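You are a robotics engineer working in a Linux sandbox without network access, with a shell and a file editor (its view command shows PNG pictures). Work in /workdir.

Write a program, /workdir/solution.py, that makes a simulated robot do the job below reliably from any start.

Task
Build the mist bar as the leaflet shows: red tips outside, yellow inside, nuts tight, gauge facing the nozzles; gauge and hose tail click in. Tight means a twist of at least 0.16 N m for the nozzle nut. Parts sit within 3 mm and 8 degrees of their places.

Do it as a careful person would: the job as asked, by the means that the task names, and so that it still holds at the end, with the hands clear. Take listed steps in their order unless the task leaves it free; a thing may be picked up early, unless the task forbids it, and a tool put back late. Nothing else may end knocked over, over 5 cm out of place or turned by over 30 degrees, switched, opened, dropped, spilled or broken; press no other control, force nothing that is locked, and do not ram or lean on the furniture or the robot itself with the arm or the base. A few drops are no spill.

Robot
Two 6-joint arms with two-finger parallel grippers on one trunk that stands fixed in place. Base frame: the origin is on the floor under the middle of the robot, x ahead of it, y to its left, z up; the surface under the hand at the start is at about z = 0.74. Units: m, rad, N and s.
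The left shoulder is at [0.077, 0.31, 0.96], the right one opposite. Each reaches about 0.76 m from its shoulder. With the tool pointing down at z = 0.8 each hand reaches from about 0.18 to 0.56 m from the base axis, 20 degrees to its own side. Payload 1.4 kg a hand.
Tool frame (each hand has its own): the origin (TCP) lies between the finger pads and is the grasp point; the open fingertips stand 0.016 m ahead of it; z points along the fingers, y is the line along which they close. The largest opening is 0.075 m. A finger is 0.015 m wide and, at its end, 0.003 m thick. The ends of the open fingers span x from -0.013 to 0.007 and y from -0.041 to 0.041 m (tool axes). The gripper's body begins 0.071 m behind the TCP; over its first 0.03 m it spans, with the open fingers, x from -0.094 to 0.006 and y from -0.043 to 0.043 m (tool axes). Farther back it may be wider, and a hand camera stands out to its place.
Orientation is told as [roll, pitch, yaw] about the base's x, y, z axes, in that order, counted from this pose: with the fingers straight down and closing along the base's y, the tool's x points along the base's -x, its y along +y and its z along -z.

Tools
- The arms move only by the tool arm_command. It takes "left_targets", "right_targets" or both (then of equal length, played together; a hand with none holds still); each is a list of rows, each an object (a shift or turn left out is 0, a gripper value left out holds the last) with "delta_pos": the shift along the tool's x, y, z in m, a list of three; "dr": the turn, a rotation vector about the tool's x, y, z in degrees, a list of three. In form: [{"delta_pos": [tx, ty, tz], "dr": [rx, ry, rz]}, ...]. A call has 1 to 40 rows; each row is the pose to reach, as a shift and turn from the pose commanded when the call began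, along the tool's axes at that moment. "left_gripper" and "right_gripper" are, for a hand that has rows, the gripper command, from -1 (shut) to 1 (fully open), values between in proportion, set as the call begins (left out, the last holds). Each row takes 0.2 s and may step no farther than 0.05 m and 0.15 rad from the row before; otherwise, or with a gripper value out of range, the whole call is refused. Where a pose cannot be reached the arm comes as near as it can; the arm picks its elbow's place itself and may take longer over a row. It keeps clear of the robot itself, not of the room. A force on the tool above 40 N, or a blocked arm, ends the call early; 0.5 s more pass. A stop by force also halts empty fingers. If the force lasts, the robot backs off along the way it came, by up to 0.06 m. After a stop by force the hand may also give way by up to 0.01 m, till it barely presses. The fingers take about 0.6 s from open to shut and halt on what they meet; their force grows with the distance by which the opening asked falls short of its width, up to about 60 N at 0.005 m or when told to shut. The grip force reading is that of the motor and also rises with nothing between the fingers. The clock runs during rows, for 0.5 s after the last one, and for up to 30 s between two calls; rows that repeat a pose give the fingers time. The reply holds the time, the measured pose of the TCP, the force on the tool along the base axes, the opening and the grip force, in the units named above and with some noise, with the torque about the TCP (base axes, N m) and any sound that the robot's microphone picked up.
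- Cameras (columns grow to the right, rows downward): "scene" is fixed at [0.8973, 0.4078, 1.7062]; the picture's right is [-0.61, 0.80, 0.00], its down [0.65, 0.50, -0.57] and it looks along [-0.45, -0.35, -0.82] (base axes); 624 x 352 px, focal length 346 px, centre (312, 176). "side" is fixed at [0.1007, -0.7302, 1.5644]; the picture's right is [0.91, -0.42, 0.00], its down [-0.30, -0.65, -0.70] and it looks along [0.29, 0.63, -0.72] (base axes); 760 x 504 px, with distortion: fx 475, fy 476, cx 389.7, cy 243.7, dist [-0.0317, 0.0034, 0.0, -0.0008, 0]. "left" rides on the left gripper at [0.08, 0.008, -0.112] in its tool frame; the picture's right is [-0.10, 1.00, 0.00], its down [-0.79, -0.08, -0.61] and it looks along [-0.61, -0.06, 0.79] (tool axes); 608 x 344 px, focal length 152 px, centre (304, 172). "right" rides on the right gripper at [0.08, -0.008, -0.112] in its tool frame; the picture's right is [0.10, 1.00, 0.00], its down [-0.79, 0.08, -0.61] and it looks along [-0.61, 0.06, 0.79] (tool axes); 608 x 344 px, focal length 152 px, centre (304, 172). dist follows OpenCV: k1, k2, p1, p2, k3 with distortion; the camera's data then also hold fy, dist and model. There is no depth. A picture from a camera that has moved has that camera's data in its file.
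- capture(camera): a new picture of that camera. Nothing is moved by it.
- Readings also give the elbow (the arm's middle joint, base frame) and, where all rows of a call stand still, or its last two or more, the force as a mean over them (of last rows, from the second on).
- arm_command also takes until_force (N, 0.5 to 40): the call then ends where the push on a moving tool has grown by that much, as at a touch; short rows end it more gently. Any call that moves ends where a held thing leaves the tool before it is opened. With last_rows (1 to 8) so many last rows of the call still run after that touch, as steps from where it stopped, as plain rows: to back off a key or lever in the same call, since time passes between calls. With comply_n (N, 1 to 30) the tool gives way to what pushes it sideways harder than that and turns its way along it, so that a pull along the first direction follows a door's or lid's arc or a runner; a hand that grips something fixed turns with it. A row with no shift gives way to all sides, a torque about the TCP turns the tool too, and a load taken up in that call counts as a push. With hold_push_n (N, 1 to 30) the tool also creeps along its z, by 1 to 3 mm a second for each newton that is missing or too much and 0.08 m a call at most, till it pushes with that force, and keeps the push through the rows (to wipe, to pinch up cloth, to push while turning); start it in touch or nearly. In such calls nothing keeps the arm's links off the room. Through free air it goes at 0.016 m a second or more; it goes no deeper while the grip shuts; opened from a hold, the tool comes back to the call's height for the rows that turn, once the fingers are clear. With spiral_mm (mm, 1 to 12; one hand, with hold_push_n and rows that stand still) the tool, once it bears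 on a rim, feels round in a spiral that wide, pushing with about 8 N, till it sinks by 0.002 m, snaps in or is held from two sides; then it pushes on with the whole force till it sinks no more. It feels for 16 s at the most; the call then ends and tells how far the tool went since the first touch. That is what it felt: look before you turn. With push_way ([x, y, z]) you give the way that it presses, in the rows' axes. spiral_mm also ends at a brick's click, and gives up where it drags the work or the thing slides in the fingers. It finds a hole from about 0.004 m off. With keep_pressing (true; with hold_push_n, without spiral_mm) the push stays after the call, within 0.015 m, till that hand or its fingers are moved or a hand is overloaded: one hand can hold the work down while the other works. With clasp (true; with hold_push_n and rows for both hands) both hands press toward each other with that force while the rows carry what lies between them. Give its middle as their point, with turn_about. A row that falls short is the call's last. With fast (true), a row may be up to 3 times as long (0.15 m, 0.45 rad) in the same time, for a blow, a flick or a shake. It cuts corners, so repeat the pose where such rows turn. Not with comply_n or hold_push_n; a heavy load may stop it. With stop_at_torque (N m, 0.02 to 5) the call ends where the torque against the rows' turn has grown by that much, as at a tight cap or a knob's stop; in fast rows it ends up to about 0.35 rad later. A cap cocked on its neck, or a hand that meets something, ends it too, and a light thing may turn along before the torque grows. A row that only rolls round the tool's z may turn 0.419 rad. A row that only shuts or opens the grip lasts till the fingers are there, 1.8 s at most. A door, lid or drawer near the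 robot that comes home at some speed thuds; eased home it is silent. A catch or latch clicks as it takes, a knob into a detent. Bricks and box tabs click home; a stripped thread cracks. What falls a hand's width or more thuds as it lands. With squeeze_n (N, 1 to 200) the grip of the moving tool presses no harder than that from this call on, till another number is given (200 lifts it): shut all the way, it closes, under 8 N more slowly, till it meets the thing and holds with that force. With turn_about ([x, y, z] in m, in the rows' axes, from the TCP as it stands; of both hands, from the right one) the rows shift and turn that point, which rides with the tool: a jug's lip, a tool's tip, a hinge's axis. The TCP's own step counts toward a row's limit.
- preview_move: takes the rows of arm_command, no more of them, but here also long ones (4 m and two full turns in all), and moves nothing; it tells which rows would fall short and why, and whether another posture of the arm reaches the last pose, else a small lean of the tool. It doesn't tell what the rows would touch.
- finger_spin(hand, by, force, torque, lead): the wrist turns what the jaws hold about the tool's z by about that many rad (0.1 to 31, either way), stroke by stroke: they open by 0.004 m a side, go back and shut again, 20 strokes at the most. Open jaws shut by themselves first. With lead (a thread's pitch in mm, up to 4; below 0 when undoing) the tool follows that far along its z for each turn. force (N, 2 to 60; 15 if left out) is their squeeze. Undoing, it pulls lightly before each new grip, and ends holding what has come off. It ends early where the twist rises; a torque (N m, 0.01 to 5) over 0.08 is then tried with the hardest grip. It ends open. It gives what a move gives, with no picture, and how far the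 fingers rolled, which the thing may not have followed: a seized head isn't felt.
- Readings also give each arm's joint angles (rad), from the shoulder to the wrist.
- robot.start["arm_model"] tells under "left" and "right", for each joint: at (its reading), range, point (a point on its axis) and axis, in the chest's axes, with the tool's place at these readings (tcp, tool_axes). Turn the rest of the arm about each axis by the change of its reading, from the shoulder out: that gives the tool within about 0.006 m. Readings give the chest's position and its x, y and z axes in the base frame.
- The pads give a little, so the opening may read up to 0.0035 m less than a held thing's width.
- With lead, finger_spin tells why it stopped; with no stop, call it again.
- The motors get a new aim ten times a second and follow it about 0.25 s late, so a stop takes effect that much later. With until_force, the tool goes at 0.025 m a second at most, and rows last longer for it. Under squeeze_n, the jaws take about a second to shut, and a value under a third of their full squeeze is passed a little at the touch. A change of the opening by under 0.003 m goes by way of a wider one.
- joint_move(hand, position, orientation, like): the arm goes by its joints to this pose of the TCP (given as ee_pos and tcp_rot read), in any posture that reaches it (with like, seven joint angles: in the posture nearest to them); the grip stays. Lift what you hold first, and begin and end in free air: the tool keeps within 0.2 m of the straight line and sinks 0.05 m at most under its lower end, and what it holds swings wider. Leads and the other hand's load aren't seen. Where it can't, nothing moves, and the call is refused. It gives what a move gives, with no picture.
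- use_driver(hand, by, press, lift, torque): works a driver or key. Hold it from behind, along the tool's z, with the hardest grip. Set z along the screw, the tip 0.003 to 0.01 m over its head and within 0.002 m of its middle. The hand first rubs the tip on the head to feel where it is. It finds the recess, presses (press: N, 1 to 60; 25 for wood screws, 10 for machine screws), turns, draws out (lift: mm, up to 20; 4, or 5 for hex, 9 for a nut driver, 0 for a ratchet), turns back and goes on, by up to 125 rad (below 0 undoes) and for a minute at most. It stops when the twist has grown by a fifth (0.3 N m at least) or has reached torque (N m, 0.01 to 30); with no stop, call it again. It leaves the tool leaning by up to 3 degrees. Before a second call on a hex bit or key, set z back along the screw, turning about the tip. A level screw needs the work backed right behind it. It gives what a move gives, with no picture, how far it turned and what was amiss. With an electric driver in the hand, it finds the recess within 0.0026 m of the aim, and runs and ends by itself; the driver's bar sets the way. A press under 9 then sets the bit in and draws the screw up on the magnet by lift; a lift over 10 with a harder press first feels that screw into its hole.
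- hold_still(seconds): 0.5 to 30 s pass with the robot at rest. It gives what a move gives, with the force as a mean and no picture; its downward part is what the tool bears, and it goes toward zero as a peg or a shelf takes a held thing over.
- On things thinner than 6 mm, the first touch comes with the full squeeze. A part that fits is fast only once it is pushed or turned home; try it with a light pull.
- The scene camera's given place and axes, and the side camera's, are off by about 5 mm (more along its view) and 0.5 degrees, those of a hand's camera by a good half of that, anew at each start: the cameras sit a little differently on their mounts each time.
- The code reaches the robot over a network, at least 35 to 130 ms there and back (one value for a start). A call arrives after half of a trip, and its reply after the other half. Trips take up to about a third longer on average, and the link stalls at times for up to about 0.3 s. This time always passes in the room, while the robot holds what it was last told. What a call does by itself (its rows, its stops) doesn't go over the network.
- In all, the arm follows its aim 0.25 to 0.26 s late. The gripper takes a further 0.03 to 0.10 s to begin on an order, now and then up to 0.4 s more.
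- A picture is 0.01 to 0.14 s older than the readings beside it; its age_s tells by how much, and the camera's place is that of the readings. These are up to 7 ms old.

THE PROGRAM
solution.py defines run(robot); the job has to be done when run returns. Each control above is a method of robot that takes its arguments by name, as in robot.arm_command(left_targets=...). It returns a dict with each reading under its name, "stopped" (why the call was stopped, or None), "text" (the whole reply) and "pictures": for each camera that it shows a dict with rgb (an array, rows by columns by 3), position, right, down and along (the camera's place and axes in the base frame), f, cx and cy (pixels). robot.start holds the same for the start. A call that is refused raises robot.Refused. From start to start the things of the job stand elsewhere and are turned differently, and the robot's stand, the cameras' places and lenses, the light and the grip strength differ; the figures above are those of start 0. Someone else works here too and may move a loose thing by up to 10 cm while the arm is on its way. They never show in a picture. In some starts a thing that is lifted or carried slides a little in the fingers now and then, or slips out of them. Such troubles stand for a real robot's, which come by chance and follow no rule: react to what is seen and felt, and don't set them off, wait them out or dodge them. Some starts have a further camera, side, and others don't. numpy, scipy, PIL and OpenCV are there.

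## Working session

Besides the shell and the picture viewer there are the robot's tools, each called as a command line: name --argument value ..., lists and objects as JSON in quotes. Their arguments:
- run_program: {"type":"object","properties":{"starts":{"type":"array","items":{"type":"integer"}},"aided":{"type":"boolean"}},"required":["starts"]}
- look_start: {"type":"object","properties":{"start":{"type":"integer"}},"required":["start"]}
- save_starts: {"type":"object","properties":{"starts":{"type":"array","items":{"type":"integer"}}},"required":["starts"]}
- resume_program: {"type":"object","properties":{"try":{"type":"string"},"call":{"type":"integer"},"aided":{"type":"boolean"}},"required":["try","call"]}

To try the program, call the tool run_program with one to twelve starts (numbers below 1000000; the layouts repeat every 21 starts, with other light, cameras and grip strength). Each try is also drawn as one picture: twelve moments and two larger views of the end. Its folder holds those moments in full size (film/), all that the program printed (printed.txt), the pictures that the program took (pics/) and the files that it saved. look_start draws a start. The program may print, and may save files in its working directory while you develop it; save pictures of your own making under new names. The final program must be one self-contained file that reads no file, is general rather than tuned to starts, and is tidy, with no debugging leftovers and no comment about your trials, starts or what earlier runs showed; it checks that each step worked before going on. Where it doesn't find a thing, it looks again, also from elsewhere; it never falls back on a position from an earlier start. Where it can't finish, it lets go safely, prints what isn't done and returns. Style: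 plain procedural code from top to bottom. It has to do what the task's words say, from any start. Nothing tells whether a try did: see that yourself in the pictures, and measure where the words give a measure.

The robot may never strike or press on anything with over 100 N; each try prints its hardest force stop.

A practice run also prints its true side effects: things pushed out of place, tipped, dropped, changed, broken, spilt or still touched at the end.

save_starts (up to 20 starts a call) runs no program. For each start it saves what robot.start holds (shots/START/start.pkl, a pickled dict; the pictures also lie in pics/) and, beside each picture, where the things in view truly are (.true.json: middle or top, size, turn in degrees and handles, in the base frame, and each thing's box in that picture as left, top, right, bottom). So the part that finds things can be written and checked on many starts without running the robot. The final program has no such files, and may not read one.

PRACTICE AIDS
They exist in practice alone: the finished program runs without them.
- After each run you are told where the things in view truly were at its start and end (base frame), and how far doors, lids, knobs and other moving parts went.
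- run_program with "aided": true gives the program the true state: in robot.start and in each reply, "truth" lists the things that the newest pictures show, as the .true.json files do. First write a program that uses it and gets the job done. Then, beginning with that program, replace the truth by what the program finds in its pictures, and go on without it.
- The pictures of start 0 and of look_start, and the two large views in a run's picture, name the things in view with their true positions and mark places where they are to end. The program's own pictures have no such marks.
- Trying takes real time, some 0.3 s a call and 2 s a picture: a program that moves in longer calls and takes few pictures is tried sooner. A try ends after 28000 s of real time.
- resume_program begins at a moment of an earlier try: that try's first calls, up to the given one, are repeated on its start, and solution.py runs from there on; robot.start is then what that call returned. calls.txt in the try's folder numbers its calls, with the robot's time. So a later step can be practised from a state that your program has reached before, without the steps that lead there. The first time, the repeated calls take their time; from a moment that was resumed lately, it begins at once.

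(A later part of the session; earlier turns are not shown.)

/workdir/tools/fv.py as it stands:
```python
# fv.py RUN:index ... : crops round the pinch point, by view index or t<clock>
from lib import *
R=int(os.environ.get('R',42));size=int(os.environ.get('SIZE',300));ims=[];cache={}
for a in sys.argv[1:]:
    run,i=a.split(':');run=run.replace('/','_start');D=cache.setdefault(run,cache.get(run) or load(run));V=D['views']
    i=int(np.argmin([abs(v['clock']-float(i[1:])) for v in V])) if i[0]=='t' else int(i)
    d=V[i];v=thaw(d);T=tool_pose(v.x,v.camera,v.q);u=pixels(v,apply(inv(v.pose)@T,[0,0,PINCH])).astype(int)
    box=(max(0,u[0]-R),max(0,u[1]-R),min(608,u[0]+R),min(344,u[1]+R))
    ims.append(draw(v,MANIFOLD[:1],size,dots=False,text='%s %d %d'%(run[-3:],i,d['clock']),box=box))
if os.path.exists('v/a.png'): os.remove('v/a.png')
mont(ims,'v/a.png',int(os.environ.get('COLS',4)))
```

run_program --starts '[86,117,155,98,73,121,167,87,88,91]' --aided true

```text
start 86: the program ran to its end; ended at 2372 s after 1185 calls; force stops 0; side effects: none; picture: runs/035_start86/film.png
truly, at the start (base frame, m): mist bar manifold middle [0.521, -0.004, 0.775], turned -87.0 degrees; nozzle strainer middle [0.486, 0.501, 0.755], turned 70.0 degrees; red spray tip middle [0.361, 0.078, 0.749], turned 45.0 degrees; nozzle strainer middle [0.443, 0.374, 0.763], turned -23.0 degrees; yellow spray tip middle [0.486, 0.274, 0.757], turned -136.0 degrees; nozzle strainer middle [0.535, 0.176, 0.763], turned 97.0 degrees; yellow spray tip middle [0.35, 0.002, 0.749], turned 39.0 degrees; nozzle strainer middle [0.342, 0.227, 0.747], turned -87.0 degrees; red spray tip middle [0.388, 0.158, 0.757], turned 3.0 degrees; nozzle nut middle [0.498, -0.368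, 0.759], turned 119.0 degrees; nozzle nut middle [0.35, -0.08, 0.751], turned -146.0 degrees; nozzle nut middle [0.547, -0.168, 0.759], turned -31.0 degrees; nozzle nut middle [0.644, -0.189, 0.759], turned -129.0 degrees; pressure gauge middle [0.565, 0.401, 0.787], turned 103.0 degrees; hose tail middle [0.629, -0.249, 0.776], turned 22.0 degrees; white fittings board middle [0.518, -0.295, 0.749], turned -88.0 degrees
truly, at the end (base frame, m): mist bar manifold middle [0.52, -0.004, 0.775], turned -87.0 degrees; nozzle strainer middle [0.494, 0.081, 0.804], turned 5.0 degrees; red spray tip middle [0.504, -0.092, 0.824], turned 40.0 degrees; nozzle strainer middle [0.498, 0.024, 0.804], turned -66.0 degrees; yellow spray tip middle [0.498, 0.023, 0.824], turned -142.0 degrees; nozzle strainer middle [0.504, -0.092, 0.804], turned 62.0 degrees; yellow spray tip middle [0.501, -0.034, 0.824], turned 60.0 degrees; nozzle strainer middle [0.501, -0.034, 0.804], turned 46.0 degrees; red spray tip middle [0.494, 0.081, 0.824], turned -2.0 degrees; nozzle nut middle [0.504, -0.092, 0.814], turned 88.0 degrees; nozzle nut middle [0.494, 0.081, 0.814], turned -109.0 degrees; nozzle nut middle [0.497, 0.024, 0.814], turned -48.0 degrees; nozzle nut middle [0.501, -0.034, 0.814], turned -110.0 degrees; pressure gauge middle [0.564, 0.056, 0.826], turned -87.0 degrees; hose tail middle [0.57, -0.059, 0.814], turned 33.0 degrees; white parts board middle [0.489, 0.283, 0.75], turned -84.0 degrees
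fitted 14 loose 0
sim 2372 s, real 2536 s, cpu 266 s, 277 views, 270 MB

start 117: the program ran to its end; ended at 2477 s after 1267 calls; force stops 0; side effects: none; picture: runs/035_start117/film.png
truly, at the start (base frame, m): mist bar manifold middle [0.589, -0.008, 0.775], turned 6.0 degrees; nozzle strainer middle [0.495, 0.358, 0.763], turned -31.0 degrees; red spray tip middle [0.485, 0.433, 0.749], turned -70.0 degrees; nozzle strainer middle [0.705, 0.185, 0.755], turned -66.0 degrees; yellow spray tip middle [0.394, 0.107, 0.749], turned -76.0 degrees; nozzle strainer middle [0.601, 0.112, 0.763], turned -47.0 degrees; yellow spray tip middle [0.537, 0.34, 0.757], turned 92.0 degrees; nozzle strainer middle [0.587, 0.294, 0.763], turned -157.0 degrees; red spray tip middle [0.491, -0.144, 0.749], turned 49.0 degrees; nozzle nut middle [0.428, -0.029, 0.751], turned 176.0 degrees; nozzle nut middle [0.562, -0.304, 0.759], turned 127.0 degrees; nozzle nut middle [0.403, -0.324, 0.751], turned -83.0 degrees; nozzle nut middle [0.518, -0.551, 0.751], turned -178.0 degrees; pressure gauge middle [0.789, 0.249, 0.779], turned -25.0 degrees; hose tail middle [0.423, -0.142, 0.768], turned 37.0 degrees; white fittings board middle [0.585, -0.315, 0.749], turned -90.0 degrees
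truly, at the end (base frame, m): mist bar manifold middle [0.59, -0.009, 0.775], turned 6.0 degrees; nozzle strainer middle [0.678, -0.021, 0.804], turned -69.0 degrees; red spray tip middle [0.678, -0.021, 0.824], turned -109.0 degrees; nozzle strainer middle [0.563, -0.033, 0.804], turned -76.0 degrees; yellow spray tip middle [0.564, -0.033, 0.824], turned -79.0 degrees; nozzle strainer middle [0.506, -0.04, 0.804], turned -73.0 degrees; yellow spray tip middle [0.62, -0.027, 0.824], turned 76.0 degrees; nozzle strainer middle [0.62, -0.027, 0.804], turned -73.0 degrees; red spray tip middle [0.506, -0.04, 0.824], turned 58.0 degrees; nozzle nut middle [0.678, -0.021, 0.814], turned 116.0 degrees; nozzle nut middle [0.621, -0.027, 0.814], turned 124.0 degrees; nozzle nut middle [0.563, -0.033, 0.814], turned -62.0 degrees; nozzle nut middle [0.505, -0.04, 0.814], turned -126.0 degrees; pressure gauge middle [0.527, 0.031, 0.826], turned 6.0 degrees; hose tail middle [0.642, 0.043, 0.814], turned 80.0 degrees; white fittings board middle [0.585, -0.315, 0.749], turned -90.0 degrees
fitted 14 loose 0
sim 2477 s, real 2725 s, cpu 210 s, 248 views, 261 MB

start 155: the program ran to its end; ended at 1862 s after 899 calls; force stops 0; side effects: none; picture: runs/035_start155/film.png
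truly, at the start (base frame, m): mist bar manifold middle [0.495, 0.048, 0.775], turned -138.0 degrees; nozzle strainer middle [0.788, 0.465, 0.755], turned -109.0 degrees; red spray tip middle [0.773, 0.237, 0.757], turned 114.0 degrees; nozzle strainer middle [0.511, 0.227, 0.755], turned -99.0 degrees; yellow spray tip middle [0.748, 0.132, 0.757], turned -118.0 degrees; nozzle strainer middle [0.761, 0.402, 0.763], turned 78.0 degrees; yellow spray tip middle [0.581, 0.183, 0.749], turned 71.0 degrees; nozzle strainer middle [0.546, -0.068, 0.755], turned 106.0 degrees; red spray tip middle [0.723, 0.372, 0.757], turned -50.0 degrees; nozzle nut middle [0.503, -0.112, 0.751], turned 170.0 degrees; nozzle nut middle [0.229, -0.16, 0.759], turned 54.0 degrees; nozzle nut middle [0.348, 0.138, 0.751], turned 22.0 degrees; nozzle nut middle [0.364, -0.087, 0.759], turned 47.0 degrees; pressure gauge middle [0.795, 0.178, 0.787], turned 120.0 degrees; hose tail middle [0.451, 0.168, 0.768], turned -90.0 degrees; white fittings board middle [0.286, -0.165, 0.749], turned -133.0 degrees
truly, at the end (base frame, m): mist bar manifold middle [0.495, 0.048, 0.775], turned -138.0 degrees; nozzle strainer middle [0.545, 0.121, 0.804], turned -169.0 degrees; red spray tip middle [0.417, 0.004, 0.824], turned 43.0 degrees; nozzle strainer middle [0.459, 0.044, 0.804], turned -125.0 degrees; yellow spray tip middle [0.623, 0.089, 0.747], turned 21.0 degrees; nozzle strainer middle [0.502, 0.083, 0.804], turned 31.0 degrees; yellow spray tip middle [0.502, 0.082, 0.824], turned 90.0 degrees; nozzle strainer middle [0.416, 0.004, 0.804], turned 109.0 degrees; red spray tip middle [0.545, 0.121, 0.824], turned -68.0 degrees; nozzle nut middle [0.503, -0.112, 0.751], turned 170.0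 degrees; nozzle nut middle [0.229, -0.16, 0.759], turned 54.0 degrees; nozzle nut middle [0.348, 0.138, 0.751], turned 22.0 degrees; nozzle nut middle [0.364, -0.087, 0.759], turned 47.0 degrees; pressure gauge middle [0.279, -0.042, 0.787], turned 91.0 degrees; hose tail middle [0.451, 0.168, 0.768], turned -90.0 degrees; white parts board middle [0.702, 0.279, 0.75], turned -138.0 degrees
TIMEOUT
fitted 7 loose 0
sim 1862 s, real 1992 s, cpu 319 s, 295 views, 294 MB

start 98: the program ran to its end; ended at 2524 s after 1277 calls; force stops 0; side effects: none; picture: runs/035_start98/film.png
truly, at the start (base frame, m): mist bar manifold middle [0.625, -0.002, 0.775], turned 101.0 degrees; nozzle strainer middle [0.616, 0.449, 0.755], turned 122.0 degrees; red spray tip middle [0.552, 0.235, 0.757], turned -147.0 degrees; nozzle strainer middle [0.489, -0.003, 0.755], turned 31.0 degrees; yellow spray tip middle [0.424, -0.066, 0.749], turned -169.0 degrees; nozzle strainer middle [0.395, 0.274, 0.755], turned 178.0 degrees; yellow spray tip middle [0.476, 0.332, 0.757], turned -88.0 degrees; nozzle strainer middle [0.627, 0.377, 0.763], turned -85.0 degrees; red spray tip middle [0.703, 0.158, 0.757], turned 141.0 degrees; nozzle nut middle [0.401, -0.402, 0.751], turned -179.0 degrees; nozzle nut middle [0.561, -0.35, 0.759], turned -88.0 degrees; nozzle nut middle [0.402, -0.355, 0.751], turned 74.0 degrees; nozzle nut middle [0.493, -0.09, 0.751], turned -63.0 degrees; pressure gauge middle [0.422, 0.449, 0.779], turned -44.0 degrees; hose tail middle [0.69, -0.25, 0.776], turned 20.0 degrees; white fittings board middle [0.576, -0.31, 0.749], turned -92.0 degrees
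truly, at the end (base frame, m): mist bar manifold middle [0.623, -0.004, 0.775], turned 101.0 degrees; nozzle strainer middle [0.627, 0.085, 0.804], turned 76.0 degrees; red spray tip middle [0.627, 0.085, 0.824], turned -177.0 degrees; nozzle strainer middle [0.659, -0.085, 0.803], turned 14.0 degrees; yellow spray tip middle [0.648, -0.028, 0.824], turned 172.0 degrees; nozzle strainer middle [0.648, -0.028, 0.804], turned 127.0 degrees; yellow spray tip middle [0.638, 0.028, 0.824], turned -70.0 degrees; nozzle strainer middle [0.637, 0.028, 0.804], turned -112.0 degrees; red spray tip middle [0.659, -0.085, 0.824], turned 100.0 degrees; nozzle nut middle [0.66, -0.085, 0.814], turned 123.0 degrees; nozzle nut middle [0.638, 0.028, 0.814], turned -67.0 degrees; nozzle nut middle [0.649, -0.029, 0.814], turned 116.0 degrees; nozzle nut middle [0.627, 0.085, 0.814], turned -25.0 degrees; pressure gauge middle [0.588, -0.07, 0.826], turned 101.0 degrees; hose tail middle [0.566, 0.044, 0.814], turned 52.0 degrees; white fittings board middle [0.576, -0.31, 0.749], turned -92.0 degrees
fitted 14 loose 0
sim 2524 s, real 2674 s, cpu 180 s, 243 views, 264 MB

start 73: the program ran to its end; ended at 2055 s after 994 calls; force stops 0; side effects: none; picture: runs/035_start73/film.png
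truly, at the start (base frame, m): mist bar manifold middle [0.581, 0.036, 0.775], turned -89.0 degrees; nozzle strainer middle [0.441, 0.149, 0.755], turned 66.0 degrees; red spray tip middle [0.516, 0.191, 0.749], turned -155.0 degrees; nozzle strainer middle [0.444, 0.08, 0.755], turned 11.0 degrees; yellow spray tip middle [0.513, 0.527, 0.749], turned -19.0 degrees; nozzle strainer middle [0.482, 0.088, 0.755], turned 3.0 degrees; yellow spray tip middle [0.642, 0.405, 0.757], turned -154.0 degrees; nozzle strainer middle [0.665, 0.275, 0.763], turned 78.0 degrees; red spray tip middle [0.385, 0.287, 0.749], turned -18.0 degrees; nozzle nut middle [0.698, 0.162, 0.751], turned 126.0 degrees; nozzle nut middle [0.514, -0.423, 0.751], turned 65.0 degrees; nozzle nut middle [0.396, -0.06, 0.751], turned 169.0 degrees; nozzle nut middle [0.376, -0.322, 0.751], turned -82.0 degrees; pressure gauge middle [0.408, 0.463, 0.779], turned 49.0 degrees; hose tail middle [0.546, -0.329, 0.776], turned 19.0 degrees; white parts board middle [0.557, 0.335, 0.75], turned -90.0 degrees
truly, at the end (base frame, m): mist bar manifold middle [0.58, 0.036, 0.775], turned -89.0 degrees; nozzle strainer middle [0.559, 0.064, 0.804], turned 67.0 degrees; red spray tip middle [0.561, -0.051, 0.824], turned -91.0 degrees; nozzle strainer middle [0.561, -0.051, 0.804], turned 11.0 degrees; yellow spray tip middle [0.559, 0.064, 0.824], turned -56.0 degrees; nozzle strainer middle [0.56, 0.006, 0.804], turned -3.0 degrees; yellow spray tip middle [0.56, 0.006, 0.824], turned 169.0 degrees; nozzle strainer middle [0.558, 0.122, 0.804], turned 44.0 degrees; red spray tip middle [0.558, 0.122, 0.824], turned -37.0 degrees; nozzle nut middle [0.558, 0.122, 0.814], turned 125.0 degrees; nozzle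 nut middle [0.561, -0.052, 0.814], turned 102.0 degrees; nozzle nut middle [0.559, 0.064, 0.814], turned -177.0 degrees; nozzle nut middle [0.56, 0.006, 0.814], turned -85.0 degrees; pressure gauge middle [0.626, 0.095, 0.826], turned -89.0 degrees; hose tail middle [0.628, -0.021, 0.814], turned 57.0 degrees; white parts board middle [0.557, 0.335, 0.75], turned -90.0 degrees
fitted 14 loose 0
sim 2055 s, real 2214 s, cpu 169 s, 221 views, 260 MB

start 121: the program ran to its end; ended at 2113 s after 1006 calls; force stops 0; side effects: none; picture: runs/035_start121/film.png
truly, at the start (base frame, m): mist bar manifold middle [0.519, -0.106, 0.775], turned 89.0 degrees; nozzle strainer middle [0.694, 0.221, 0.755], turned 18.0 degrees; red spray tip middle [0.399, 0.17, 0.757], turned 103.0 degrees; nozzle strainer middle [0.611, 0.245, 0.763], turned 138.0 degrees; yellow spray tip middle [0.757, 0.126, 0.749], turned 23.0 degrees; nozzle strainer middle [0.35, -0.119, 0.755], turned 175.0 degrees; yellow spray tip middle [0.337, 0.198, 0.749], turned -76.0 degrees; nozzle strainer middle [0.744, 0.18, 0.755], turned -74.0 degrees; red spray tip middle [0.534, 0.111, 0.757], turned 30.0 degrees; nozzle nut middle [0.539, -0.313, 0.759], turned 92.0 degrees; nozzle nut middle [0.418, -0.244, 0.755], turned -176.0 degrees; nozzle nut middle [0.414, -0.548, 0.751], turned 137.0 degrees; nozzle nut middle [0.49, -0.303, 0.759], turned -165.0 degrees; pressure gauge middle [0.599, 0.065, 0.787], turned 128.0 degrees; hose tail middle [0.34, -0.322, 0.768], turned 147.0 degrees; white fittings board middle [0.522, -0.387, 0.749], turned -91.0 degrees
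truly, at the end (base frame, m): mist bar manifold middle [0.52, -0.106, 0.775], turned 89.0 degrees; nozzle strainer middle [0.541, -0.078, 0.804], turned -6.0 degrees; red spray tip middle [0.542, -0.02, 0.824], turned 86.0 degrees; nozzle strainer middle [0.542, -0.02, 0.804], turned 114.0 degrees; yellow spray tip middle [0.54, -0.135, 0.824], turned -32.0 degrees; nozzle strainer middle [0.538, -0.193, 0.803], turned 144.0 degrees; yellow spray tip middle [0.541, -0.078, 0.824], turned -63.0 degrees; nozzle strainer middle [0.54, -0.135, 0.804], turned -98.0 degrees; red spray tip middle [0.538, -0.193, 0.824], turned 7.0 degrees; nozzle nut middle [0.54, -0.136, 0.814], turned 105.0 degrees; nozzle nut middle [0.543, -0.02, 0.814], turned 56.0 degrees; nozzle nut middle [0.539, -0.194, 0.814], turned 100.0 degrees; nozzle nut middle [0.542, -0.078, 0.814], turned -177.0 degrees; pressure gauge middle [0.472, -0.163, 0.826], turned 89.0 degrees; hose tail middle [0.474, -0.047, 0.814], turned -169.0 degrees; white fittings board middle [0.522, -0.387, 0.749], turned -91.0 degrees
fitted 14 loose 0
sim 2113 s, real 2238 s, cpu 163 s, 239 views, 264 MB

start 167: the program ran to its end; ended at 2294 s after 1086 calls; force stops 0; side effects: none; picture: runs/035_start167/film.png
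truly, at the start (base frame, m): mist bar manifold middle [0.517, 0.138, 0.775], turned 87.0 degrees; nozzle strainer middle [0.497, 0.3, 0.755], turned -130.0 degrees; red spray tip middle [0.392, 0.406, 0.749], turned 173.0 degrees; nozzle strainer middle [0.399, 0.179, 0.755], turned 142.0 degrees; yellow spray tip middle [0.796, 0.43, 0.749], turned 124.0 degrees; nozzle strainer middle [0.414, 0.23, 0.755], turned 84.0 degrees; yellow spray tip middle [0.644, 0.316, 0.757], turned 37.0 degrees; nozzle strainer middle [0.406, 0.27, 0.755], turned -32.0 degrees; red spray tip middle [0.549, 0.62, 0.749], turned 61.0 degrees; nozzle nut middle [0.542, -0.253, 0.759], turned -103.0 degrees; nozzle nut middle [0.388, 0.118, 0.751], turned -154.0 degrees; nozzle nut middle [0.522, -0.151, 0.759], turned 118.0 degrees; nozzle nut middle [0.43, -0.115, 0.759], turned 65.0 degrees; pressure gauge middle [0.473, 0.621, 0.779], turned -170.0 degrees; hose tail middle [0.611, -0.224, 0.776], turned -5.0 degrees; white fittings board middle [0.549, -0.171, 0.749], turned -96.0 degrees
truly, at the end (base frame, m): mist bar manifold middle [0.516, 0.139, 0.775], turned 87.0 degrees; nozzle strainer middle [0.542, 0.224, 0.804], turned -140.0 degrees; red spray tip middle [0.532, 0.051, 0.824], turned 127.0 degrees; nozzle strainer middle [0.532, 0.05, 0.804], turned 132.0 degrees; yellow spray tip middle [0.539, 0.166, 0.824], turned 53.0 degrees; nozzle strainer middle [0.535, 0.108, 0.803], turned 88.0 degrees; yellow spray tip middle [0.535, 0.108, 0.824], turned 11.0 degrees; nozzle strainer middle [0.538, 0.166, 0.804], turned -41.0 degrees; red spray tip middle [0.542, 0.224, 0.824], turned -16.0 degrees; nozzle nut middle [0.532, 0.051, 0.814], turned -90.0 degrees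; nozzle nut middle [0.542, 0.224, 0.814], turned -142.0 degrees; nozzle nut middle [0.536, 0.108, 0.814], turned 69.0 degrees; nozzle nut middle [0.539, 0.166, 0.814], turned 87.0 degrees; pressure gauge middle [0.466, 0.083, 0.826], turned 87.0 degrees; hose tail middle [0.473, 0.199, 0.814], turned 36.0 degrees; white parts board middle [0.557, 0.435, 0.75], turned -90.0 degrees
fitted 14 loose 0
sim 2294 s, real 2390 s, cpu 196 s, 265 views, 260 MB

start 87: the program ran to its end; ended at 2012 s after 966 calls; force stops 0; side effects: none; picture: runs/035_start87/film.png
truly, at the start (base frame, m): mist bar manifold middle [0.518, 0.088, 0.775], turned -90.0 degrees; nozzle strainer middle [0.621, 0.11, 0.755], turned -16.0 degrees; red spray tip middle [0.38, 0.053, 0.749], turned 19.0 degrees; nozzle strainer middle [0.437, 0.27, 0.763], turned 160.0 degrees; yellow spray tip middle [0.356, 0.287, 0.747], turned -88.0 degrees; nozzle strainer middle [0.622, 0.053, 0.755], turned 54.0 degrees; yellow spray tip middle [0.504, 0.309, 0.757], turned 169.0 degrees; nozzle strainer middle [0.338, 0.267, 0.755], turned -109.0 degrees; red spray tip middle [0.604, 0.399, 0.757], turned -27.0 degrees; nozzle nut middle [0.513, -0.143, 0.759], turned 18.0 degrees; nozzle nut middle [0.555, -0.276, 0.759], turned -103.0 degrees; nozzle nut middle [0.404, -0.343, 0.751], turned -174.0 degrees; nozzle nut middle [0.362, -0.257, 0.751], turned -92.0 degrees; pressure gauge middle [0.632, 0.293, 0.787], turned -38.0 degrees; hose tail middle [0.477, -0.405, 0.768], turned -151.0 degrees; white fittings board middle [0.532, -0.187, 0.749], turned -92.0 degrees
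truly, at the end (base frame, m): mist bar manifold middle [0.517, 0.086, 0.775], turned -90.0 degrees; nozzle strainer middle [0.496, 0.058, 0.803], turned -26.0 degrees; red spray tip middle [0.495, 0.0, 0.824], turned 25.0 degrees; yellow spray tip middle [0.495, 0.058, 0.824], turned 156.0 degrees; nozzle strainer middle [0.495, -0.001, 0.804], turned 15.0 degrees; yellow spray tip middle [0.496, 0.116, 0.824], turned 146.0 degrees; nozzle strainer middle [0.496, 0.116, 0.804], turned -132.0 degrees; red spray tip middle [0.496, 0.173, 0.824], turned -74.0 degrees; nozzle nut middle [0.496, 0.173, 0.814], turned 25.0 degrees; nozzle nut middle [0.495, 0.057, 0.814], turned -163.0 degrees; nozzle nut middle [0.495, -0.001, 0.814], turned 47.0 degrees; nozzle nut middle [0.496, 0.115, 0.814], turned 1.0 degrees; pressure gauge middle [0.564, 0.144, 0.826], turned -91.0 degrees; hose tail middle [0.563, 0.028, 0.814], turned -83.0 degrees; white parts board middle [0.507, 0.385, 0.75], turned -90.0 degrees; white fittings board middle [0.532, -0.187, 0.749], turned -92.0 degrees
fitted 14 loose 0
sim 2012 s, real 2176 s, cpu 159 s, 211 views, 260 MB

start 88: the program ran to its end; ended at 2453 s after 1301 calls; force stops 0; side effects: none; picture: runs/035_start88/film.png
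truly, at the start (base frame, m): mist bar manifold middle [0.593, -0.021, 0.775], turned -95.0 degrees; nozzle strainer middle [0.679, 0.257, 0.763], turned -94.0 degrees; red spray tip middle [0.397, 0.269, 0.749], turned 147.0 degrees; nozzle strainer middle [0.402, 0.368, 0.755], turned 119.0 degrees; yellow spray tip middle [0.41, 0.028, 0.749], turned 149.0 degrees; nozzle strainer middle [0.392, -0.119, 0.755], turned 91.0 degrees; yellow spray tip middle [0.37, 0.21, 0.749], turned -159.0 degrees; nozzle strainer middle [0.591, 0.169, 0.763], turned -19.0 degrees; red spray tip middle [0.651, 0.352, 0.757], turned -128.0 degrees; nozzle nut middle [0.462, -0.098, 0.751], turned 111.0 degrees; nozzle nut middle [0.49, -0.389, 0.759], turned 76.0 degrees; nozzle nut middle [0.441, -0.49, 0.751], turned -116.0 degrees; nozzle nut middle [0.575, -0.354, 0.759], turned -37.0 degrees; pressure gauge middle [0.474, -0.046, 0.779], turned 7.0 degrees; hose tail middle [0.674, -0.274, 0.776], turned 114.0 degrees; white fittings board middle [0.557, -0.295, 0.749], turned -90.0 degrees
truly, at the end (base frame, m): mist bar manifold middle [0.591, -0.021, 0.775], turned -95.0 degrees; nozzle strainer middle [0.573, 0.009, 0.804], turned -115.0 degrees; red spray tip middle [0.563, -0.106, 0.824], turned 76.0 degrees; nozzle strainer middle [0.578, 0.067, 0.804], turned 84.0 degrees; yellow spray tip middle [0.568, -0.048, 0.824], turned 161.0 degrees; nozzle strainer middle [0.563, -0.106, 0.804], turned 109.0 degrees; yellow spray tip middle [0.573, 0.01, 0.824], turned -178.0 degrees; nozzle strainer middle [0.569, -0.048, 0.804], turned -33.0 degrees; red spray tip middle [0.578, 0.067, 0.824], turned -163.0 degrees; nozzle nut middle [0.578, 0.067, 0.814], turned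 76.0 degrees; nozzle nut middle [0.568, -0.048, 0.814], turned 101.0 degrees; nozzle nut middle [0.563, -0.106, 0.814], turned -68.0 degrees; nozzle nut middle [0.573, 0.01, 0.814], turned -33.0 degrees; pressure gauge middle [0.643, 0.033, 0.826], turned -95.0 degrees; hose tail middle [0.633, -0.083, 0.814], turned 117.0 degrees; white fittings board middle [0.557, -0.295, 0.749], turned -90.0 degrees
fitted 14 loose 0
sim 2453 s, real 2628 s, cpu 211 s, 270 views, 261 MB

start 91: the program ran to its end; ended at 1971 s after 996 calls; force stops 0; side effects: none; picture: runs/035_start91/film.png
truly, at the start (base frame, m): mist bar manifold middle [0.505, -0.068, 0.775], turned -128.0 degrees; nozzle strainer middle [0.362, 0.207, 0.755], turned -119.0 degrees; red spray tip middle [0.549, 0.201, 0.757], turned -120.0 degrees; nozzle strainer middle [0.409, 0.313, 0.763], turned 47.0 degrees; yellow spray tip middle [0.588, 0.286, 0.757], turned -122.0 degrees; nozzle strainer middle [0.337, 0.293, 0.755], turned 179.0 degrees; yellow spray tip middle [0.348, 0.16, 0.749], turned 32.0 degrees; nozzle strainer middle [0.46, 0.245, 0.763], turned 177.0 degrees; red spray tip middle [0.354, 0.257, 0.749], turned 24.0 degrees; nozzle nut middle [0.589, -0.434, 0.759], turned 43.0 degrees; nozzle nut middle [0.453, -0.416, 0.759], turned -17.0 degrees; nozzle nut middle [0.329, -0.106, 0.751], turned 148.0 degrees; nozzle nut middle [0.519, -0.465, 0.759], turned -115.0 degrees; pressure gauge middle [0.696, 0.218, 0.779], turned -155.0 degrees; hose tail middle [0.35, -0.501, 0.768], turned 17.0 degrees; white fittings board middle [0.507, -0.345, 0.749], turned -90.0 degrees
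truly, at the end (base frame, m): mist bar manifold middle [0.504, -0.069, 0.775], turned -128.0 degrees; nozzle strainer middle [0.434, -0.125, 0.804], turned -157.0 degrees; red spray tip middle [0.434, -0.125, 0.824], turned -173.0 degrees; nozzle strainer middle [0.54, 0.013, 0.804], turned 26.0 degrees; yellow spray tip middle [0.505, -0.033, 0.824], turned -159.0 degrees; nozzle strainer middle [0.505, -0.033, 0.804], turned 112.0 degrees; yellow spray tip middle [0.47, -0.08, 0.824], turned 12.0 degrees; nozzle strainer middle [0.47, -0.079, 0.804], turned 152.0 degrees; red spray tip middle [0.54, 0.013, 0.824], turned 0.0 degrees; nozzle nut middle [0.47, -0.079, 0.814], turned 19.0 degrees; nozzle nut middle [0.505, -0.033, 0.814], turned 29.0 degrees; nozzle nut middle [0.54, 0.013, 0.814], turned 173.0 degrees; nozzle nut middle [0.434, -0.125, 0.814], turned -64.0 degrees; pressure gauge middle [0.576, -0.051, 0.827], turned -127.0 degrees; hose tail middle [0.506, -0.143, 0.814], turned 69.0 degrees; white fittings board middle [0.507, -0.345, 0.749], turned -90.0 degrees
fitted 14 loose 0
sim 1970 s, real 2120 s, cpu 169 s, 221 views, 262 MB
```

```bash
cd /workdir; W=150 tools/g 035_start91 1925 1999 "." "refine|nudge"; W=150 tools/g 035_start155 955 1900 "." "refine|nudge|fingers|furn" | head -120
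```

```text
1930 push 2 [-0. 0.3 -0.6] 
1931 push 3.5 [-0.8 -0.4 -0.8] 
1931 held 0.43 0.43 0.78 [-3.1 -0.7 -0.1 3.] [-3.7 -0.2 -0.2 -51.8] 0.0486 err [-0.7 -1.1 -0.8] tilt 5 yaw -127.0
1931 foot 2 [-3.6 0.6 13.9] in 0.00 TRUE [-0.5 -3.7 13.5] tilt 5 yaw -127.0
1932 held 0.43 0.43 0.78 [-3. -0.7 -0.1 4.5] [-3.6 -0.2 -0.1 -55.4] 0.0486 err [0.3 -0.3 1.9] tilt 5 yaw -127.0
1932 dip aim [-0. 0.1 17.] foot [-3.1 0.9 13.9] TRUE [0.3 -3.1 13.5] tilt 5 yaw -127.0
1937 push 2 [0.2 0.7 -2.9] 
1938 push 3.5 [-0.5 0.6 -6.] 
1938 held 0.40 0.42 0.67 [-3.2 -0.3 -0.3 2.9] [-3.2 -0.5 -0.7 8.] 0.0486 err [-0.2 0.7 -0.5] tilt 6 yaw -126.0
1938 foot 3 [0.2 4.9 5.] in 0.93 TRUE [-2.6 -2.8 4.5] tilt 6 yaw -126.0
1940 push 3 [1.2 -0.5 0.1] 
1941 push 6 [-0.6 0.4 -1.9] 
1943 push 6 [-0.2 -0.1 -0.4] 
1945 ! left stopped in row 4 (left hand): the arm was blocked; the commanded pose is now the measured one {} [0.0, 1.4, 1.2]
1945 push 9 [0.9 -0.3 2.3] 
1947 soft 8 0.049 10.1
1948 soft 2 0.0493 6.7
1952 anchor left False [0. -0.1 -2.7 -1.3 2.5 -0.2]
1957 seated? 0.57 0.85 [0.3 1.4 1.1 9.6 0.1 16.6] TRUE [-0.2 -0.9 1.5] tilt 0 yaw -127.0
 962 seated? 0.63 0.64 [1. -0.1 0.3 29.7 -38.9 0.2] TRUE [1.2 0.2 -0.] tilt 0 yaw 90.0
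 962 STEP 7 yellow tip put_in call 494
 962 route yellow tip left tilt 156 cost 11.8 30.1 slant 0.35 side 24 VIA [0.492 0.238 0.75] 103
 987 locate yellow tip 1.48 0.64 0.84 1 err [2.3 -3.5 1.6] tilt 0 yaw -118.0
 991 locate yellow tip 1.52 0.67 0.85 0 err [2. -3.4 1.8] tilt 0 yaw -118.0
 991 route yellow tip left tilt 58 cost 2.3 3.9 slant 0.0 side 35 
 996 take 0 [2. -0.9 -17.4] err [2. -3.7 1.8] tilt 0 yaw -118.0
 998 take 1 [1.6 2.2 -0.3] err [2.5 -1.5 2.4] tilt 0 yaw -118.0
1003 take 2 [0.4 -0.7 1.1] err [2.5 -1.5 2.4] tilt 0 yaw -118.0
1006 NOT TAKEN yellow tip [0.7463 0.1263 0.7594] False
1006 STEP 7 yellow tip put_in call 512
1006 route yellow tip left tilt 56 cost 3.6 5.1 slant 0.0 side 35 
1015 locate yellow tip 1.48 0.69 0.80 0 err [0.2 -2.6 1.9] tilt 0 yaw -118.0
1015 route yellow tip left tilt 56 cost 3.5 4.9 slant 0.0 side 35 
1020 take 0 [3.2 0. -12.2] err [0.4 -1. 2.1] tilt 0 yaw -118.0
1022 take 1 [2.5 0.4 0.7] err [0.9 0.2 2.5] tilt 0 yaw -118.0
1026 take 2 [-0.1 -0.2 -0.2] err [0.9 0.2 2.5] tilt 0 yaw -118.0
1029 NOT TAKEN yellow tip [0.7447 0.1279 0.7595] False
1029 STEP 7 yellow tip put_in call 527
1029 route yellow tip left tilt 56 cost 5.0 6.4 slant 0.0 side 35 
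1039 locate yellow tip 1.52 0.68 0.84 1 err [2.5 -4.1 1.1] tilt 0 yaw -118.0
1039 route yellow tip left tilt 58 cost 5.4 7.0 slant 0.0 side 35 
1044 take 0 [2.1 0.7 -6.6] err [-0.1 -1.9 2.8] tilt 0 yaw -118.0
1052 take 1 [1. -0.7 1.4] err [-0.1 -1.9 2.8] tilt 0 yaw -118.0
1054 NOT TAKEN yellow tip [0.7437 0.1258 0.7598] False
1140 parts 7 h1.4@0.448,0.165/0 n1.7@0.359,-0.090/0 n1.7@0.222,-0.163/0 n1.5@0.498,-0.117/0 n1.5@0.345,0.136/0 g1.0@0.274,-0.043/0 y1.2@0.744,0.127/0
1140 STEP 7 yellow tip put_in call 581
1140 route yellow tip left tilt 56 cost 7.4 8.8 slant 0.0 side 35 
1178 locate yellow tip 1.44 0.64 0.80 1 err [1. 0.3 1.7] tilt 0 yaw -118.0
1178 route yellow tip left tilt 58 cost 6.6 8.2 slant 0.0 side 35 
1182 take 0 [4.4 -1.9 -11.9] err [1.3 -0.9 2.] tilt 0 yaw -118.0
1184 take 1 [2.1 -0.3 0.2] err [1.3 -0.9 2.] tilt 0 yaw -118.0
1187 NOT TAKEN yellow tip [0.7448 0.1261 0.759] False
1187 STEP 7 yellow tip put_in call 591
1187 route yellow tip left tilt 56 cost 7.9 9.3 slant 0.0 side 34 
1197 locate yellow tip 1.52 0.70 0.81 0 err [3.6 -1.3 1.1] tilt 0 yaw -118.0
1197 route yellow tip left tilt 58 cost 8.6 10.1 slant 0.0 side 35 
1203 take 0 [-1.7 1. -20.] err [3.1 -0.9 1.6] tilt 0 yaw -118.0
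1206 take 1 [2.2 -0. 2.9] err [3.1 -0.9 1.6] tilt 0 yaw -118.0
1208 NOT TAKEN yellow tip [0.7467 0.1261 0.7586] False
1208 STEP 7 yellow tip put_in call 601
1208 route yellow tip left tilt 58 cost 9.5 11.1 slant 0.35 side 33 
1218 locate yellow tip 1.45 0.66 0.80 1 err [-1.5 -0.4 3.] tilt 0 yaw -118.0
1218 route yellow tip left tilt 56 cost 7.8 9.2 slant 0.22 side 33 
1223 take 0 [5.4 -0.8 -14.2] err [0.4 -0.2 2.3] tilt 0 yaw -118.0
1226 take 1 [3. 0.1 1.] err [0.9 0.5 2.4] tilt 0 yaw -118.0
1233 take 2 [-0. -0.1 -0.] err [0.9 0.2 2.2] tilt 0 yaw -118.0
1238 gap 0.0 0.011 [-2.8 1.2 12.4]
1240 NOT TAKEN yellow tip [0.7445 0.1272 0.7592] False
1321 parts 7 h1.4@0.449,0.165/0 n1.7@0.223,-0.163/0 n1.7@0.359,-0.091/0 n1.6@0.344,0.136/0 n1.5@0.499,-0.116/0 y1.5@0.780,0.094/103 g1.1@0.273,-0.043/
1321 STEP 7 yellow tip put_in call 657
1359 locate yellow tip 1.56 0.79 0.83 102 err [-1.2 0.2 3.1] tilt 103 yaw -133.0
1359 NOT TAKEN yellow tip [0.7762 0.0955 0.7511] True
1359 route gauge left tilt 66 cost 0.3 0.4 slant 0.0 side 2 
1377 locate gauge 1.25 0.75 0.50 1 err [-0.5 2.9 1.4] tilt 0 yaw 91.0
1377 dial 221 0.73 [0.014 0.344 0.615]
1377 dial 222 -0.65 [0.014 0.035 0.048]
1377 route gauge left tilt 66 cost 0.3 0.3 slant 0.0 side 2 
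1387 take 0 [1.1 -0.9 -37.2] err [-0.3 2.9 0.3] tilt 0 yaw 91.0
1391 take 1 [1. -0.9 2.] err [-0.8 2.9 0.7] tilt 0 yaw 91.0
1399 take 2 [0.5 -0.3 -0.] err [-0.7 2.9 1.] tilt 0 yaw 91.0
1404 gap 0.0219 0.0216 [-0.6 -0.7 58.1]
1418 locate yellow tip 1.57 0.82 0.83 106 err [-1. -0.3 4.4] tilt 103 yaw -133.0
1418 held 0.58 0.58 0.81 [0. 0.3 0.3 -1.7] [0.1 0.3 0.4 -38.2] 0.0216 err [2.5 -0.6 2.2] tilt 6 yaw 136.0
1418 drag 0 12.4 [-0.15 1.26 0.8 0.3]
1418 drag -0.35 7.8 [-0.15 1.26 0.8 0.07]
1418 drag -0.7 7.0 [-0.45 1.26 0.8 0.03]
1426 take 0 [3.8 -1.8 -28.1] err [2.2 -2.2 3.1] tilt 103 yaw -133.0
1429 take 1 [0.7 0.8 -2.8] err [3.3 -1.5 2.7] tilt 103 yaw -133.0
1437 take 2 [1.3 -0.3 0.7] err [3.5 -1.5 2.1] tilt 103 yaw -133.0
1442 dragged 232 err [-2.5 -18.5 2.1] tilt 103 yaw 88.0
1454 locate yellow tip 1.60 0.83 0.83 104 err [-0.2 -0.7 3.7] tilt 103 yaw 88.0
1454 held 0.63 0.66 0.82 [-0.1 0.3 0.1 -2.9] [-0.1 0.3 -0.1 -64.7] 0.0216 err [2.4 -0.5 3.3] tilt 6 yaw 152.0
1454 drag 0 22.8 [-0.15 1.26 0.8 0.3]
1454 drag -0.35 17.4 [-0.3 1.26 0.8 0.17]
1454 drag 0.35 9.8 [0.15 1.26 -0.8 0.07]
1454 drag 0.7 9.2 [0.45 1.22 -0.8 0.01]
1463 take 0 [1.1 -1.3 -24.1] err [3.4 -2.7 3.2] tilt 103 yaw 88.0
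1466 take 1 [0.1 1.3 -2.2] err [3.5 -2.1 2.8] tilt 103 yaw 88.0
1468 take 2 [0.5 0.3 1.7] err [3.6 -1.4 4.1] tilt 103 yaw 88.0
1474 take 3 [0.4 0.2 0.1] err [3.7 -1.4 3.3] tilt 103 yaw 88.0
1480 dragged 240 err [28.7 15.6 3.3] tilt 103 yaw 104.0
1499 locate yellow tip 1.44 0.71 0.79 103 err [-1.4 -1.1 4.4] tilt 103 yaw 106.0
1499 held 0.61 0.62 0.81 [0.1 0.3 0.1 -3.2] [0.1 0.3 -0.2 -42.] 0.0216 err [2. -0.1 2.9] tilt 6 yaw 178.0
1499 drag 0 12.5 [0. 1.22 0.2 0.09]
1499 drag 0.7 6.3 [-0.15 1.19 -0. 0.03]
1508 take 0 [-2.1 0.5 -15.9] err [0.8 0.5 5.] tilt 103 yaw 106.0
1512 take 1 [-2.3 -0.1 -6.5] err [0.5 -0.4 4.6] tilt 103 yaw 106.0
1520 take 2 [0.8 0.2 -1.8] err [0.5 -0.5 3.5] tilt 103 yaw 106.0
1528 take 3 [-0.3 -1. -3.4] err [0.8 -0.9 3.8] tilt 103 yaw 106.0
1536 take 4 [-0.8 -0.2 -4.8] err [1.1 -0.7 3.5] tilt 103 yaw 106.0
1541 dragged 249 err [32.1 11.3 3.5] tilt 103 yaw 111.0
1552 locate yellow tip 1.44 0.69 0.80 106 err [1.8 0.1 3.1] tilt 103 yaw 113.0
1552 held 0.58 0.58 0.77 [0.1 0.3 0.1 -3.1] [0. 0.3 -0.1 -33.1] 0.0216 err [1. -0.4 2.6] tilt 6 yaw 176.0
1552 drag 0 10.6 [-0.15 1.15 0.2 0.05]
1566 take 0 [-1.5 -2.3 -22.6] err [2.5 -0.1 3.5] tilt 103 yaw 113.0
1568 take 1 [-0.2 0.2 -3.7] err [2.8 0.1 3.7] tilt 103 yaw 113.0
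1570 take 2 [0.5 0. 0.] err [2.9 -0.1 4.] tilt 103 yaw 113.0
1575 dragged 256 err [31.9 -3.1 3.] tilt 103 yaw 110.0
1587 locate yellow tip 1.53 0.74 0.84 105 err [3.3 -1.5 1.1] tilt 103 yaw 100.0
1587 held 0.58 0.61 0.75 [0.3 0.3 0.2 -3.] [0.3 0.3 0.1 -68.5] 0.0216 err [1.9 -0.8 2.4] tilt 17 yaw 162.0
1587 drag 0 0.7 [-0.3 1.08 0.2 0.01]
1602 take 0 [0.5 0.6 -23.2] err [2.7 -1.9 1.7] tilt 103 yaw 100.0
1604 take 1 [0.4 1.3 -1.4] err [3.3 -1.3 1.9] tilt 103 yaw 100.0
1606 take 2 [0.7 0.6 -0.7] err [3.3 -1.4 1.7] tilt 103 yaw 100.0
1611 dragged 263 err [29.3 -13.4 2.7] tilt 103 yaw 15.0
1624 locate yellow tip 1.45 0.66 0.83 102 err [2. -0.3 2.7] tilt 103 yaw 13.0
1624 held 0.55 0.55 0.78 [0.2 0.3 0.2 -1.7] [0.2 0.3 0.5 -18.3] 0.0216 err [2.3 0.6 1.7] tilt 17 yaw -141.0
1624 drag 0 0.6 [-0.45 1.12 -0. -0.02]
1644 take 0 [-0.8 0.8 -25.2] err [1.1 -1.1 2.2] tilt 103 yaw 13.0
1647 take 1 [1.7 1.7 -3.1] err [2.2 -0.4 1.8] tilt 103 yaw 13.0
1654 take 2 [2.2 1.4 -0.4] err [3.2 0.1 1.9] tilt 103 yaw 13.0
1662 take 3 [2.1 2. -0.8] err [4.1 0.8 1.8] tilt 103 yaw 13.0
1670 take 4 [2.3 1.4 -1.] err [4.7 1.1 1.8] tilt 103 yaw 13.0
1675 dragged 272 err [29.8 -14. 1.8] tilt 103 yaw 16.0
1687 locate yellow tip 1.58 0.75 0.87 101 err [1. -2.2 1.2] tilt 103 yaw 16.0
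1687 held 0.60 0.62 0.80 [0.2 0.3 -0. -2.3] [0.1 0.4 -0.2 -66.2] 0.0216 err [1.9 -1. 0.5] tilt 29 yaw -141.0
1687 drag 0 0.8 [-0.6 1.12 -0. -0.02]
1714 take 0 [0.9 -1.9 -25.1] err [0.8 -1.5 0.7] tilt 103 yaw 16.0
1717 take 1 [-0.4 0.1 -2.7] err [0.6 -1.7 0.5] tilt 103 yaw 16.0
```

```bash
cd /workdir && for r in runs/0{24,28,30,31,32,33,35}_*; do if grep -q "fitted 14" $r/printed.txt; then echo -n "$(basename $r):$(grep -c "'snap'" $r/out.txt) "; fi; done; echo; W=150 tools/g 035_start91 1800 1931 "." "refine|nudge|dial"; W=150 CAL=zzz tools/g 035_start155 991 1030 "." "nudge"; R=40 python tools/fv.py 035/155:t996 035/155:t998 035/155:t1003 035/155:t1026 035/155:t1052 035/155:t1184 035/155:t1226 035/155:t1233
```

```text
024_start22:2 024_start23:2 024_start25:2 024_start28:2 024_start31:2 024_start34:2 028_start125:2 028_start26:2 028_start30:2 028_start38:2 028_start40:2 028_start42:2 028_start45:2 028_start54:2 030_start43:2 030_start46:2 030_start48:2 030_start53:2 030_start57:2 030_start60:2 030_start79:2 030_start92:2 031_start46:2 031_start47:2 031_start51:2 031_start52:2 031_start53:2 031_start56:2 031_start75:2 031_start79:2 032_start63:2 032_start64:2 032_start66:2 032_start69:2 032_start70:2 032_start76:2 032_start78:2 032_start80:2 032_start81:2 032_start82:2 033_start100:2 033_start134:2 033_start146:2 033_start67:2 033_start68:2 033_start72:2 033_start74:2 033_start77:2 035_start117:2 035_start121:2 035_start167:2 035_start73:2 035_start86:2 035_start87:2 035_start88:2 035_start91:1 035_start98:2 
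1800 soft 8 0.023 9.3
1801 soft 2 0.023 6.9
1810 seated? 0.60 0.90 [0.4 0.5 1.1 14.4 -7.3 0.1] TRUE [-0.7 -0.2 -0.] tilt 0 yaw 69.0
1810 STEP 13 gauge put_in call 889
1810 route gauge left tilt 58 cost 0.9 9.0 slant 0.0 side 0 VIA [0.38 -0.034 0.74] 0
1840 locate gauge 1.40 0.62 0.80 2 err [-2. 2. 3.7] tilt 0 yaw -155.0
1840 route gauge left tilt 66 cost 4.4 6.6 slant 0.0 side 1 
1846 take 0 [4.6 -2.5 -41.6] err [1.4 -0.1 1.7] tilt 0 yaw -155.0
1851 take 1 [1.2 0.6 1.6] err [1.8 0.4 1.9] tilt 0 yaw -155.0
1859 take 2 [-0.3 -0.4 2.] err [1.9 0.1 2.4] tilt 0 yaw -155.0
1867 take 3 [1.7 -0.4 4.4] err [1.7 -0.1 2.7] tilt 0 yaw -155.0
1873 take 4 [1.2 -0.3 2.7] err [1.5 -0.2 2.4] tilt 0 yaw -155.0
1877 gap 0.0493 0.049 [-2.2 0.3 64.]
1880 held 0.42 0.42 0.74 [-3.8 -0.5 -0. 7.1] [-3.5 -0.4 0.7 44.3] 0.0486 err [1.4 1.4 2.9] tilt 4 yaw -154.0
1880 bring cost 0.4
1886 held 0.48 0.49 0.79 [-3.5 -0.4 -0. 4.5] [-3.3 -0.4 -0.5 44.3] 0.0486 err [0.1 -1.4 1.] tilt 2 yaw -127.0
1886 dip aim [0.2 -0. 17.] foot [-2. 2.2 17.] TRUE [-1.2 -3. 16.5] tilt 2 yaw -127.0
1896 push 2 [0.5 0.5 -4.6] 
1898 push 3.5 [-0.9 1.1 -7.5] 
1898 held 0.42 0.43 0.73 [-3.1 -0.6 -0.2 4.8] [-2.7 -0.6 -0.6 44.4] 0.0486 err [0.6 0.6 -0.8] tilt 3 yaw -127.0
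1898 foot 0 [-0.6 2.3 1.4] in 0.79 TRUE [-1.1 -1.6 1.5] tilt 3 yaw -127.0
1900 held 0.42 0.45 0.77 [-3.1 -0.6 -0.4 7.7] [-3.6 -0.6 -0.1 -58.] 0.0486 err [0.2 -0.5 1.5] tilt 3 yaw -127.0
1900 dip aim [5.1 -4.6 17.] foot [-1.2 2.4 11.1] TRUE [-1.8 -2.3 11.5] tilt 3 yaw -127.0
1900 bring cost 0.1
1903 held 0.41 0.50 0.76 [-2.9 -0.7 -0.2 13.4] [-2.8 -0.3 -1.3 72.4] 0.0486 err [0.1 -1.2 0.6] tilt 3 yaw -127.0
1903 dip aim [5.1 -4.6 17.] foot [-2.9 4.1 16.3] TRUE [-1.4 -4.4 16.5] tilt 3 yaw -127.0
1903 bring cost 0.1
1907 held 0.42 0.41 0.69 [-3.2 -0.4 0. 1.3] [-3.4 -0.2 -0.3 -15.2] 0.0486 err [0.8 0.2 0.4] tilt 4 yaw -127.0
1907 dip aim [5.1 -4.6 17.] foot [-1.7 2.4 19.5] TRUE [0.2 -3.2 19.5] tilt 4 yaw -127.0
1907 bring cost 0.1
1910 held 0.40 0.46 0.68 [-3.2 -0.4 -0.1 3.6] [-2.8 -0.4 -1.7 69.5] 0.0486 err [0.9 0.3 0.9] tilt 5 yaw -127.0
1910 dip aim [5.1 -4.6 17.] foot [-2.3 1.3 20.] TRUE [1. -2.6 19.5] tilt 5 yaw -127.0
1910 bring cost 0.1
1913 held 0.39 0.44 0.67 [-3.2 -0.3 -0. 0.3] [-2.8 -0.6 -1.6 60.9] 0.0486 err [1.3 0.4 0.5] tilt 5 yaw -127.0
1913 dip aim [5.1 -4.6 17.] foot [-0.4 0.8 20.6] TRUE [0.4 -1.8 20.5] tilt 5 yaw -127.0
1918 push 2 [-0.2 0.5 -0.8] 
1920 push 3.5 [-0.2 0. -0.8] 
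1920 held 0.37 0.44 0.65 [-3.3 -0.3 -0.3 6.1] [-3. -0.4 -0.8 60.3] 0.0486 err [0.2 1.2 -1.4] tilt 6 yaw -127.0
1920 foot 1 [3.6 -2.9 14.3] in 0.00 TRUE [1.1 3.9 14.5] tilt 6 yaw -127.0
1921 held 0.36 0.43 0.70 [-3.2 -0.5 -0.4 10.8] [-3. -0.4 -0.9 64.9] 0.0486 err [0.5 0.7 1.3] tilt 6 yaw -127.0
1921 dip aim [-1.3 1.5 17.] foot [3.2 -3.8 14.2] TRUE [1.1 3.9 14.5] tilt 6 yaw -127.0
1930 push 2 [-0. 0.3 -0.6] 
1931 push 3.5 [-0.8 -0.4 -0.8] 
1931 held 0.43 0.43 0.78 [-3.1 -0.7 -0.1 3.] [-3.7 -0.2 -0.2 -51.8] 0.0486 err [-0.7 -1.1 -0.8] tilt 5 yaw -127.0
1931 foot 2 [-3.6 0.6 13.9] in 0.00 TRUE [-0.5 -3.7 13.5] tilt 5 yaw -127.0
 991 cal left none
 991 locate yellow tip 1.52 0.67 0.85 0 err [2. -3.4 1.8] tilt 0 yaw -118.0
 991 route yellow tip left tilt 58 cost 2.3 3.9 slant 0.0 side 35 
 996 cal left none
 996 refine yellow tip 0.67 0.72 [-0. -0. -0.]
 996 refine yellow tip 0.62 0.73 [-0. -0.3 0.1]
 996 take 0 [2. -0.9 -17.4] err [2. -3.7 1.8] tilt 0 yaw -118.0
 998 cal left none
 998 refine yellow tip 0.31 0.24 [0.5 2.3 0.6]
 998 take 1 [1.6 2.2 -0.3] err [2.5 -1.5 2.4] tilt 0 yaw -118.0
1003 cal left none
1003 refine yellow tip 0.25 0.01 [0.1 0.4 1.1]
1003 take 2 [0.4 -0.7 1.1] err [2.5 -1.5 2.4] tilt 0 yaw -118.0
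1006 NOT TAKEN yellow tip [0.7463 0.1263 0.7594] False
1006 STEP 7 yellow tip put_in call 512
1006 route yellow tip left tilt 56 cost 3.6 5.1 slant 0.0 side 35 
1011 cal left none
1015 cal left none
1015 locate yellow tip 1.48 0.69 0.80 0 err [0.2 -2.6 1.9] tilt 0 yaw -118.0
1015 route yellow tip left tilt 56 cost 3.5 4.9 slant 0.0 side 35 
1020 cal left none
1020 refine yellow tip 0.64 0.70 [-0.2 0.5 0.3]
1020 refine yellow tip 0.61 0.71 [0.4 1.2 -0.]
1020 take 0 [3.2 0. -12.2] err [0.4 -1. 2.1] tilt 0 yaw -118.0
1022 cal left none
1022 refine yellow tip 0.36 0.29 [0.5 1.1 0.4]
1022 take 1 [2.5 0.4 0.7] err [0.9 0.2 2.5] tilt 0 yaw -118.0
1026 cal left none
1026 refine yellow tip 0.28 0.10 [0.2 -0. 2.]
1026 take 2 [-0.1 -0.2 -0.2] err [0.9 0.2 2.5] tilt 0 yaw -118.0
1029 NOT TAKEN yellow tip [0.7447 0.1279 0.7595] False
1029 STEP 7 yellow tip put_in call 527
1029 route yellow tip left tilt 56 cost 5.0 6.4 slant 0.0 side 35 
```

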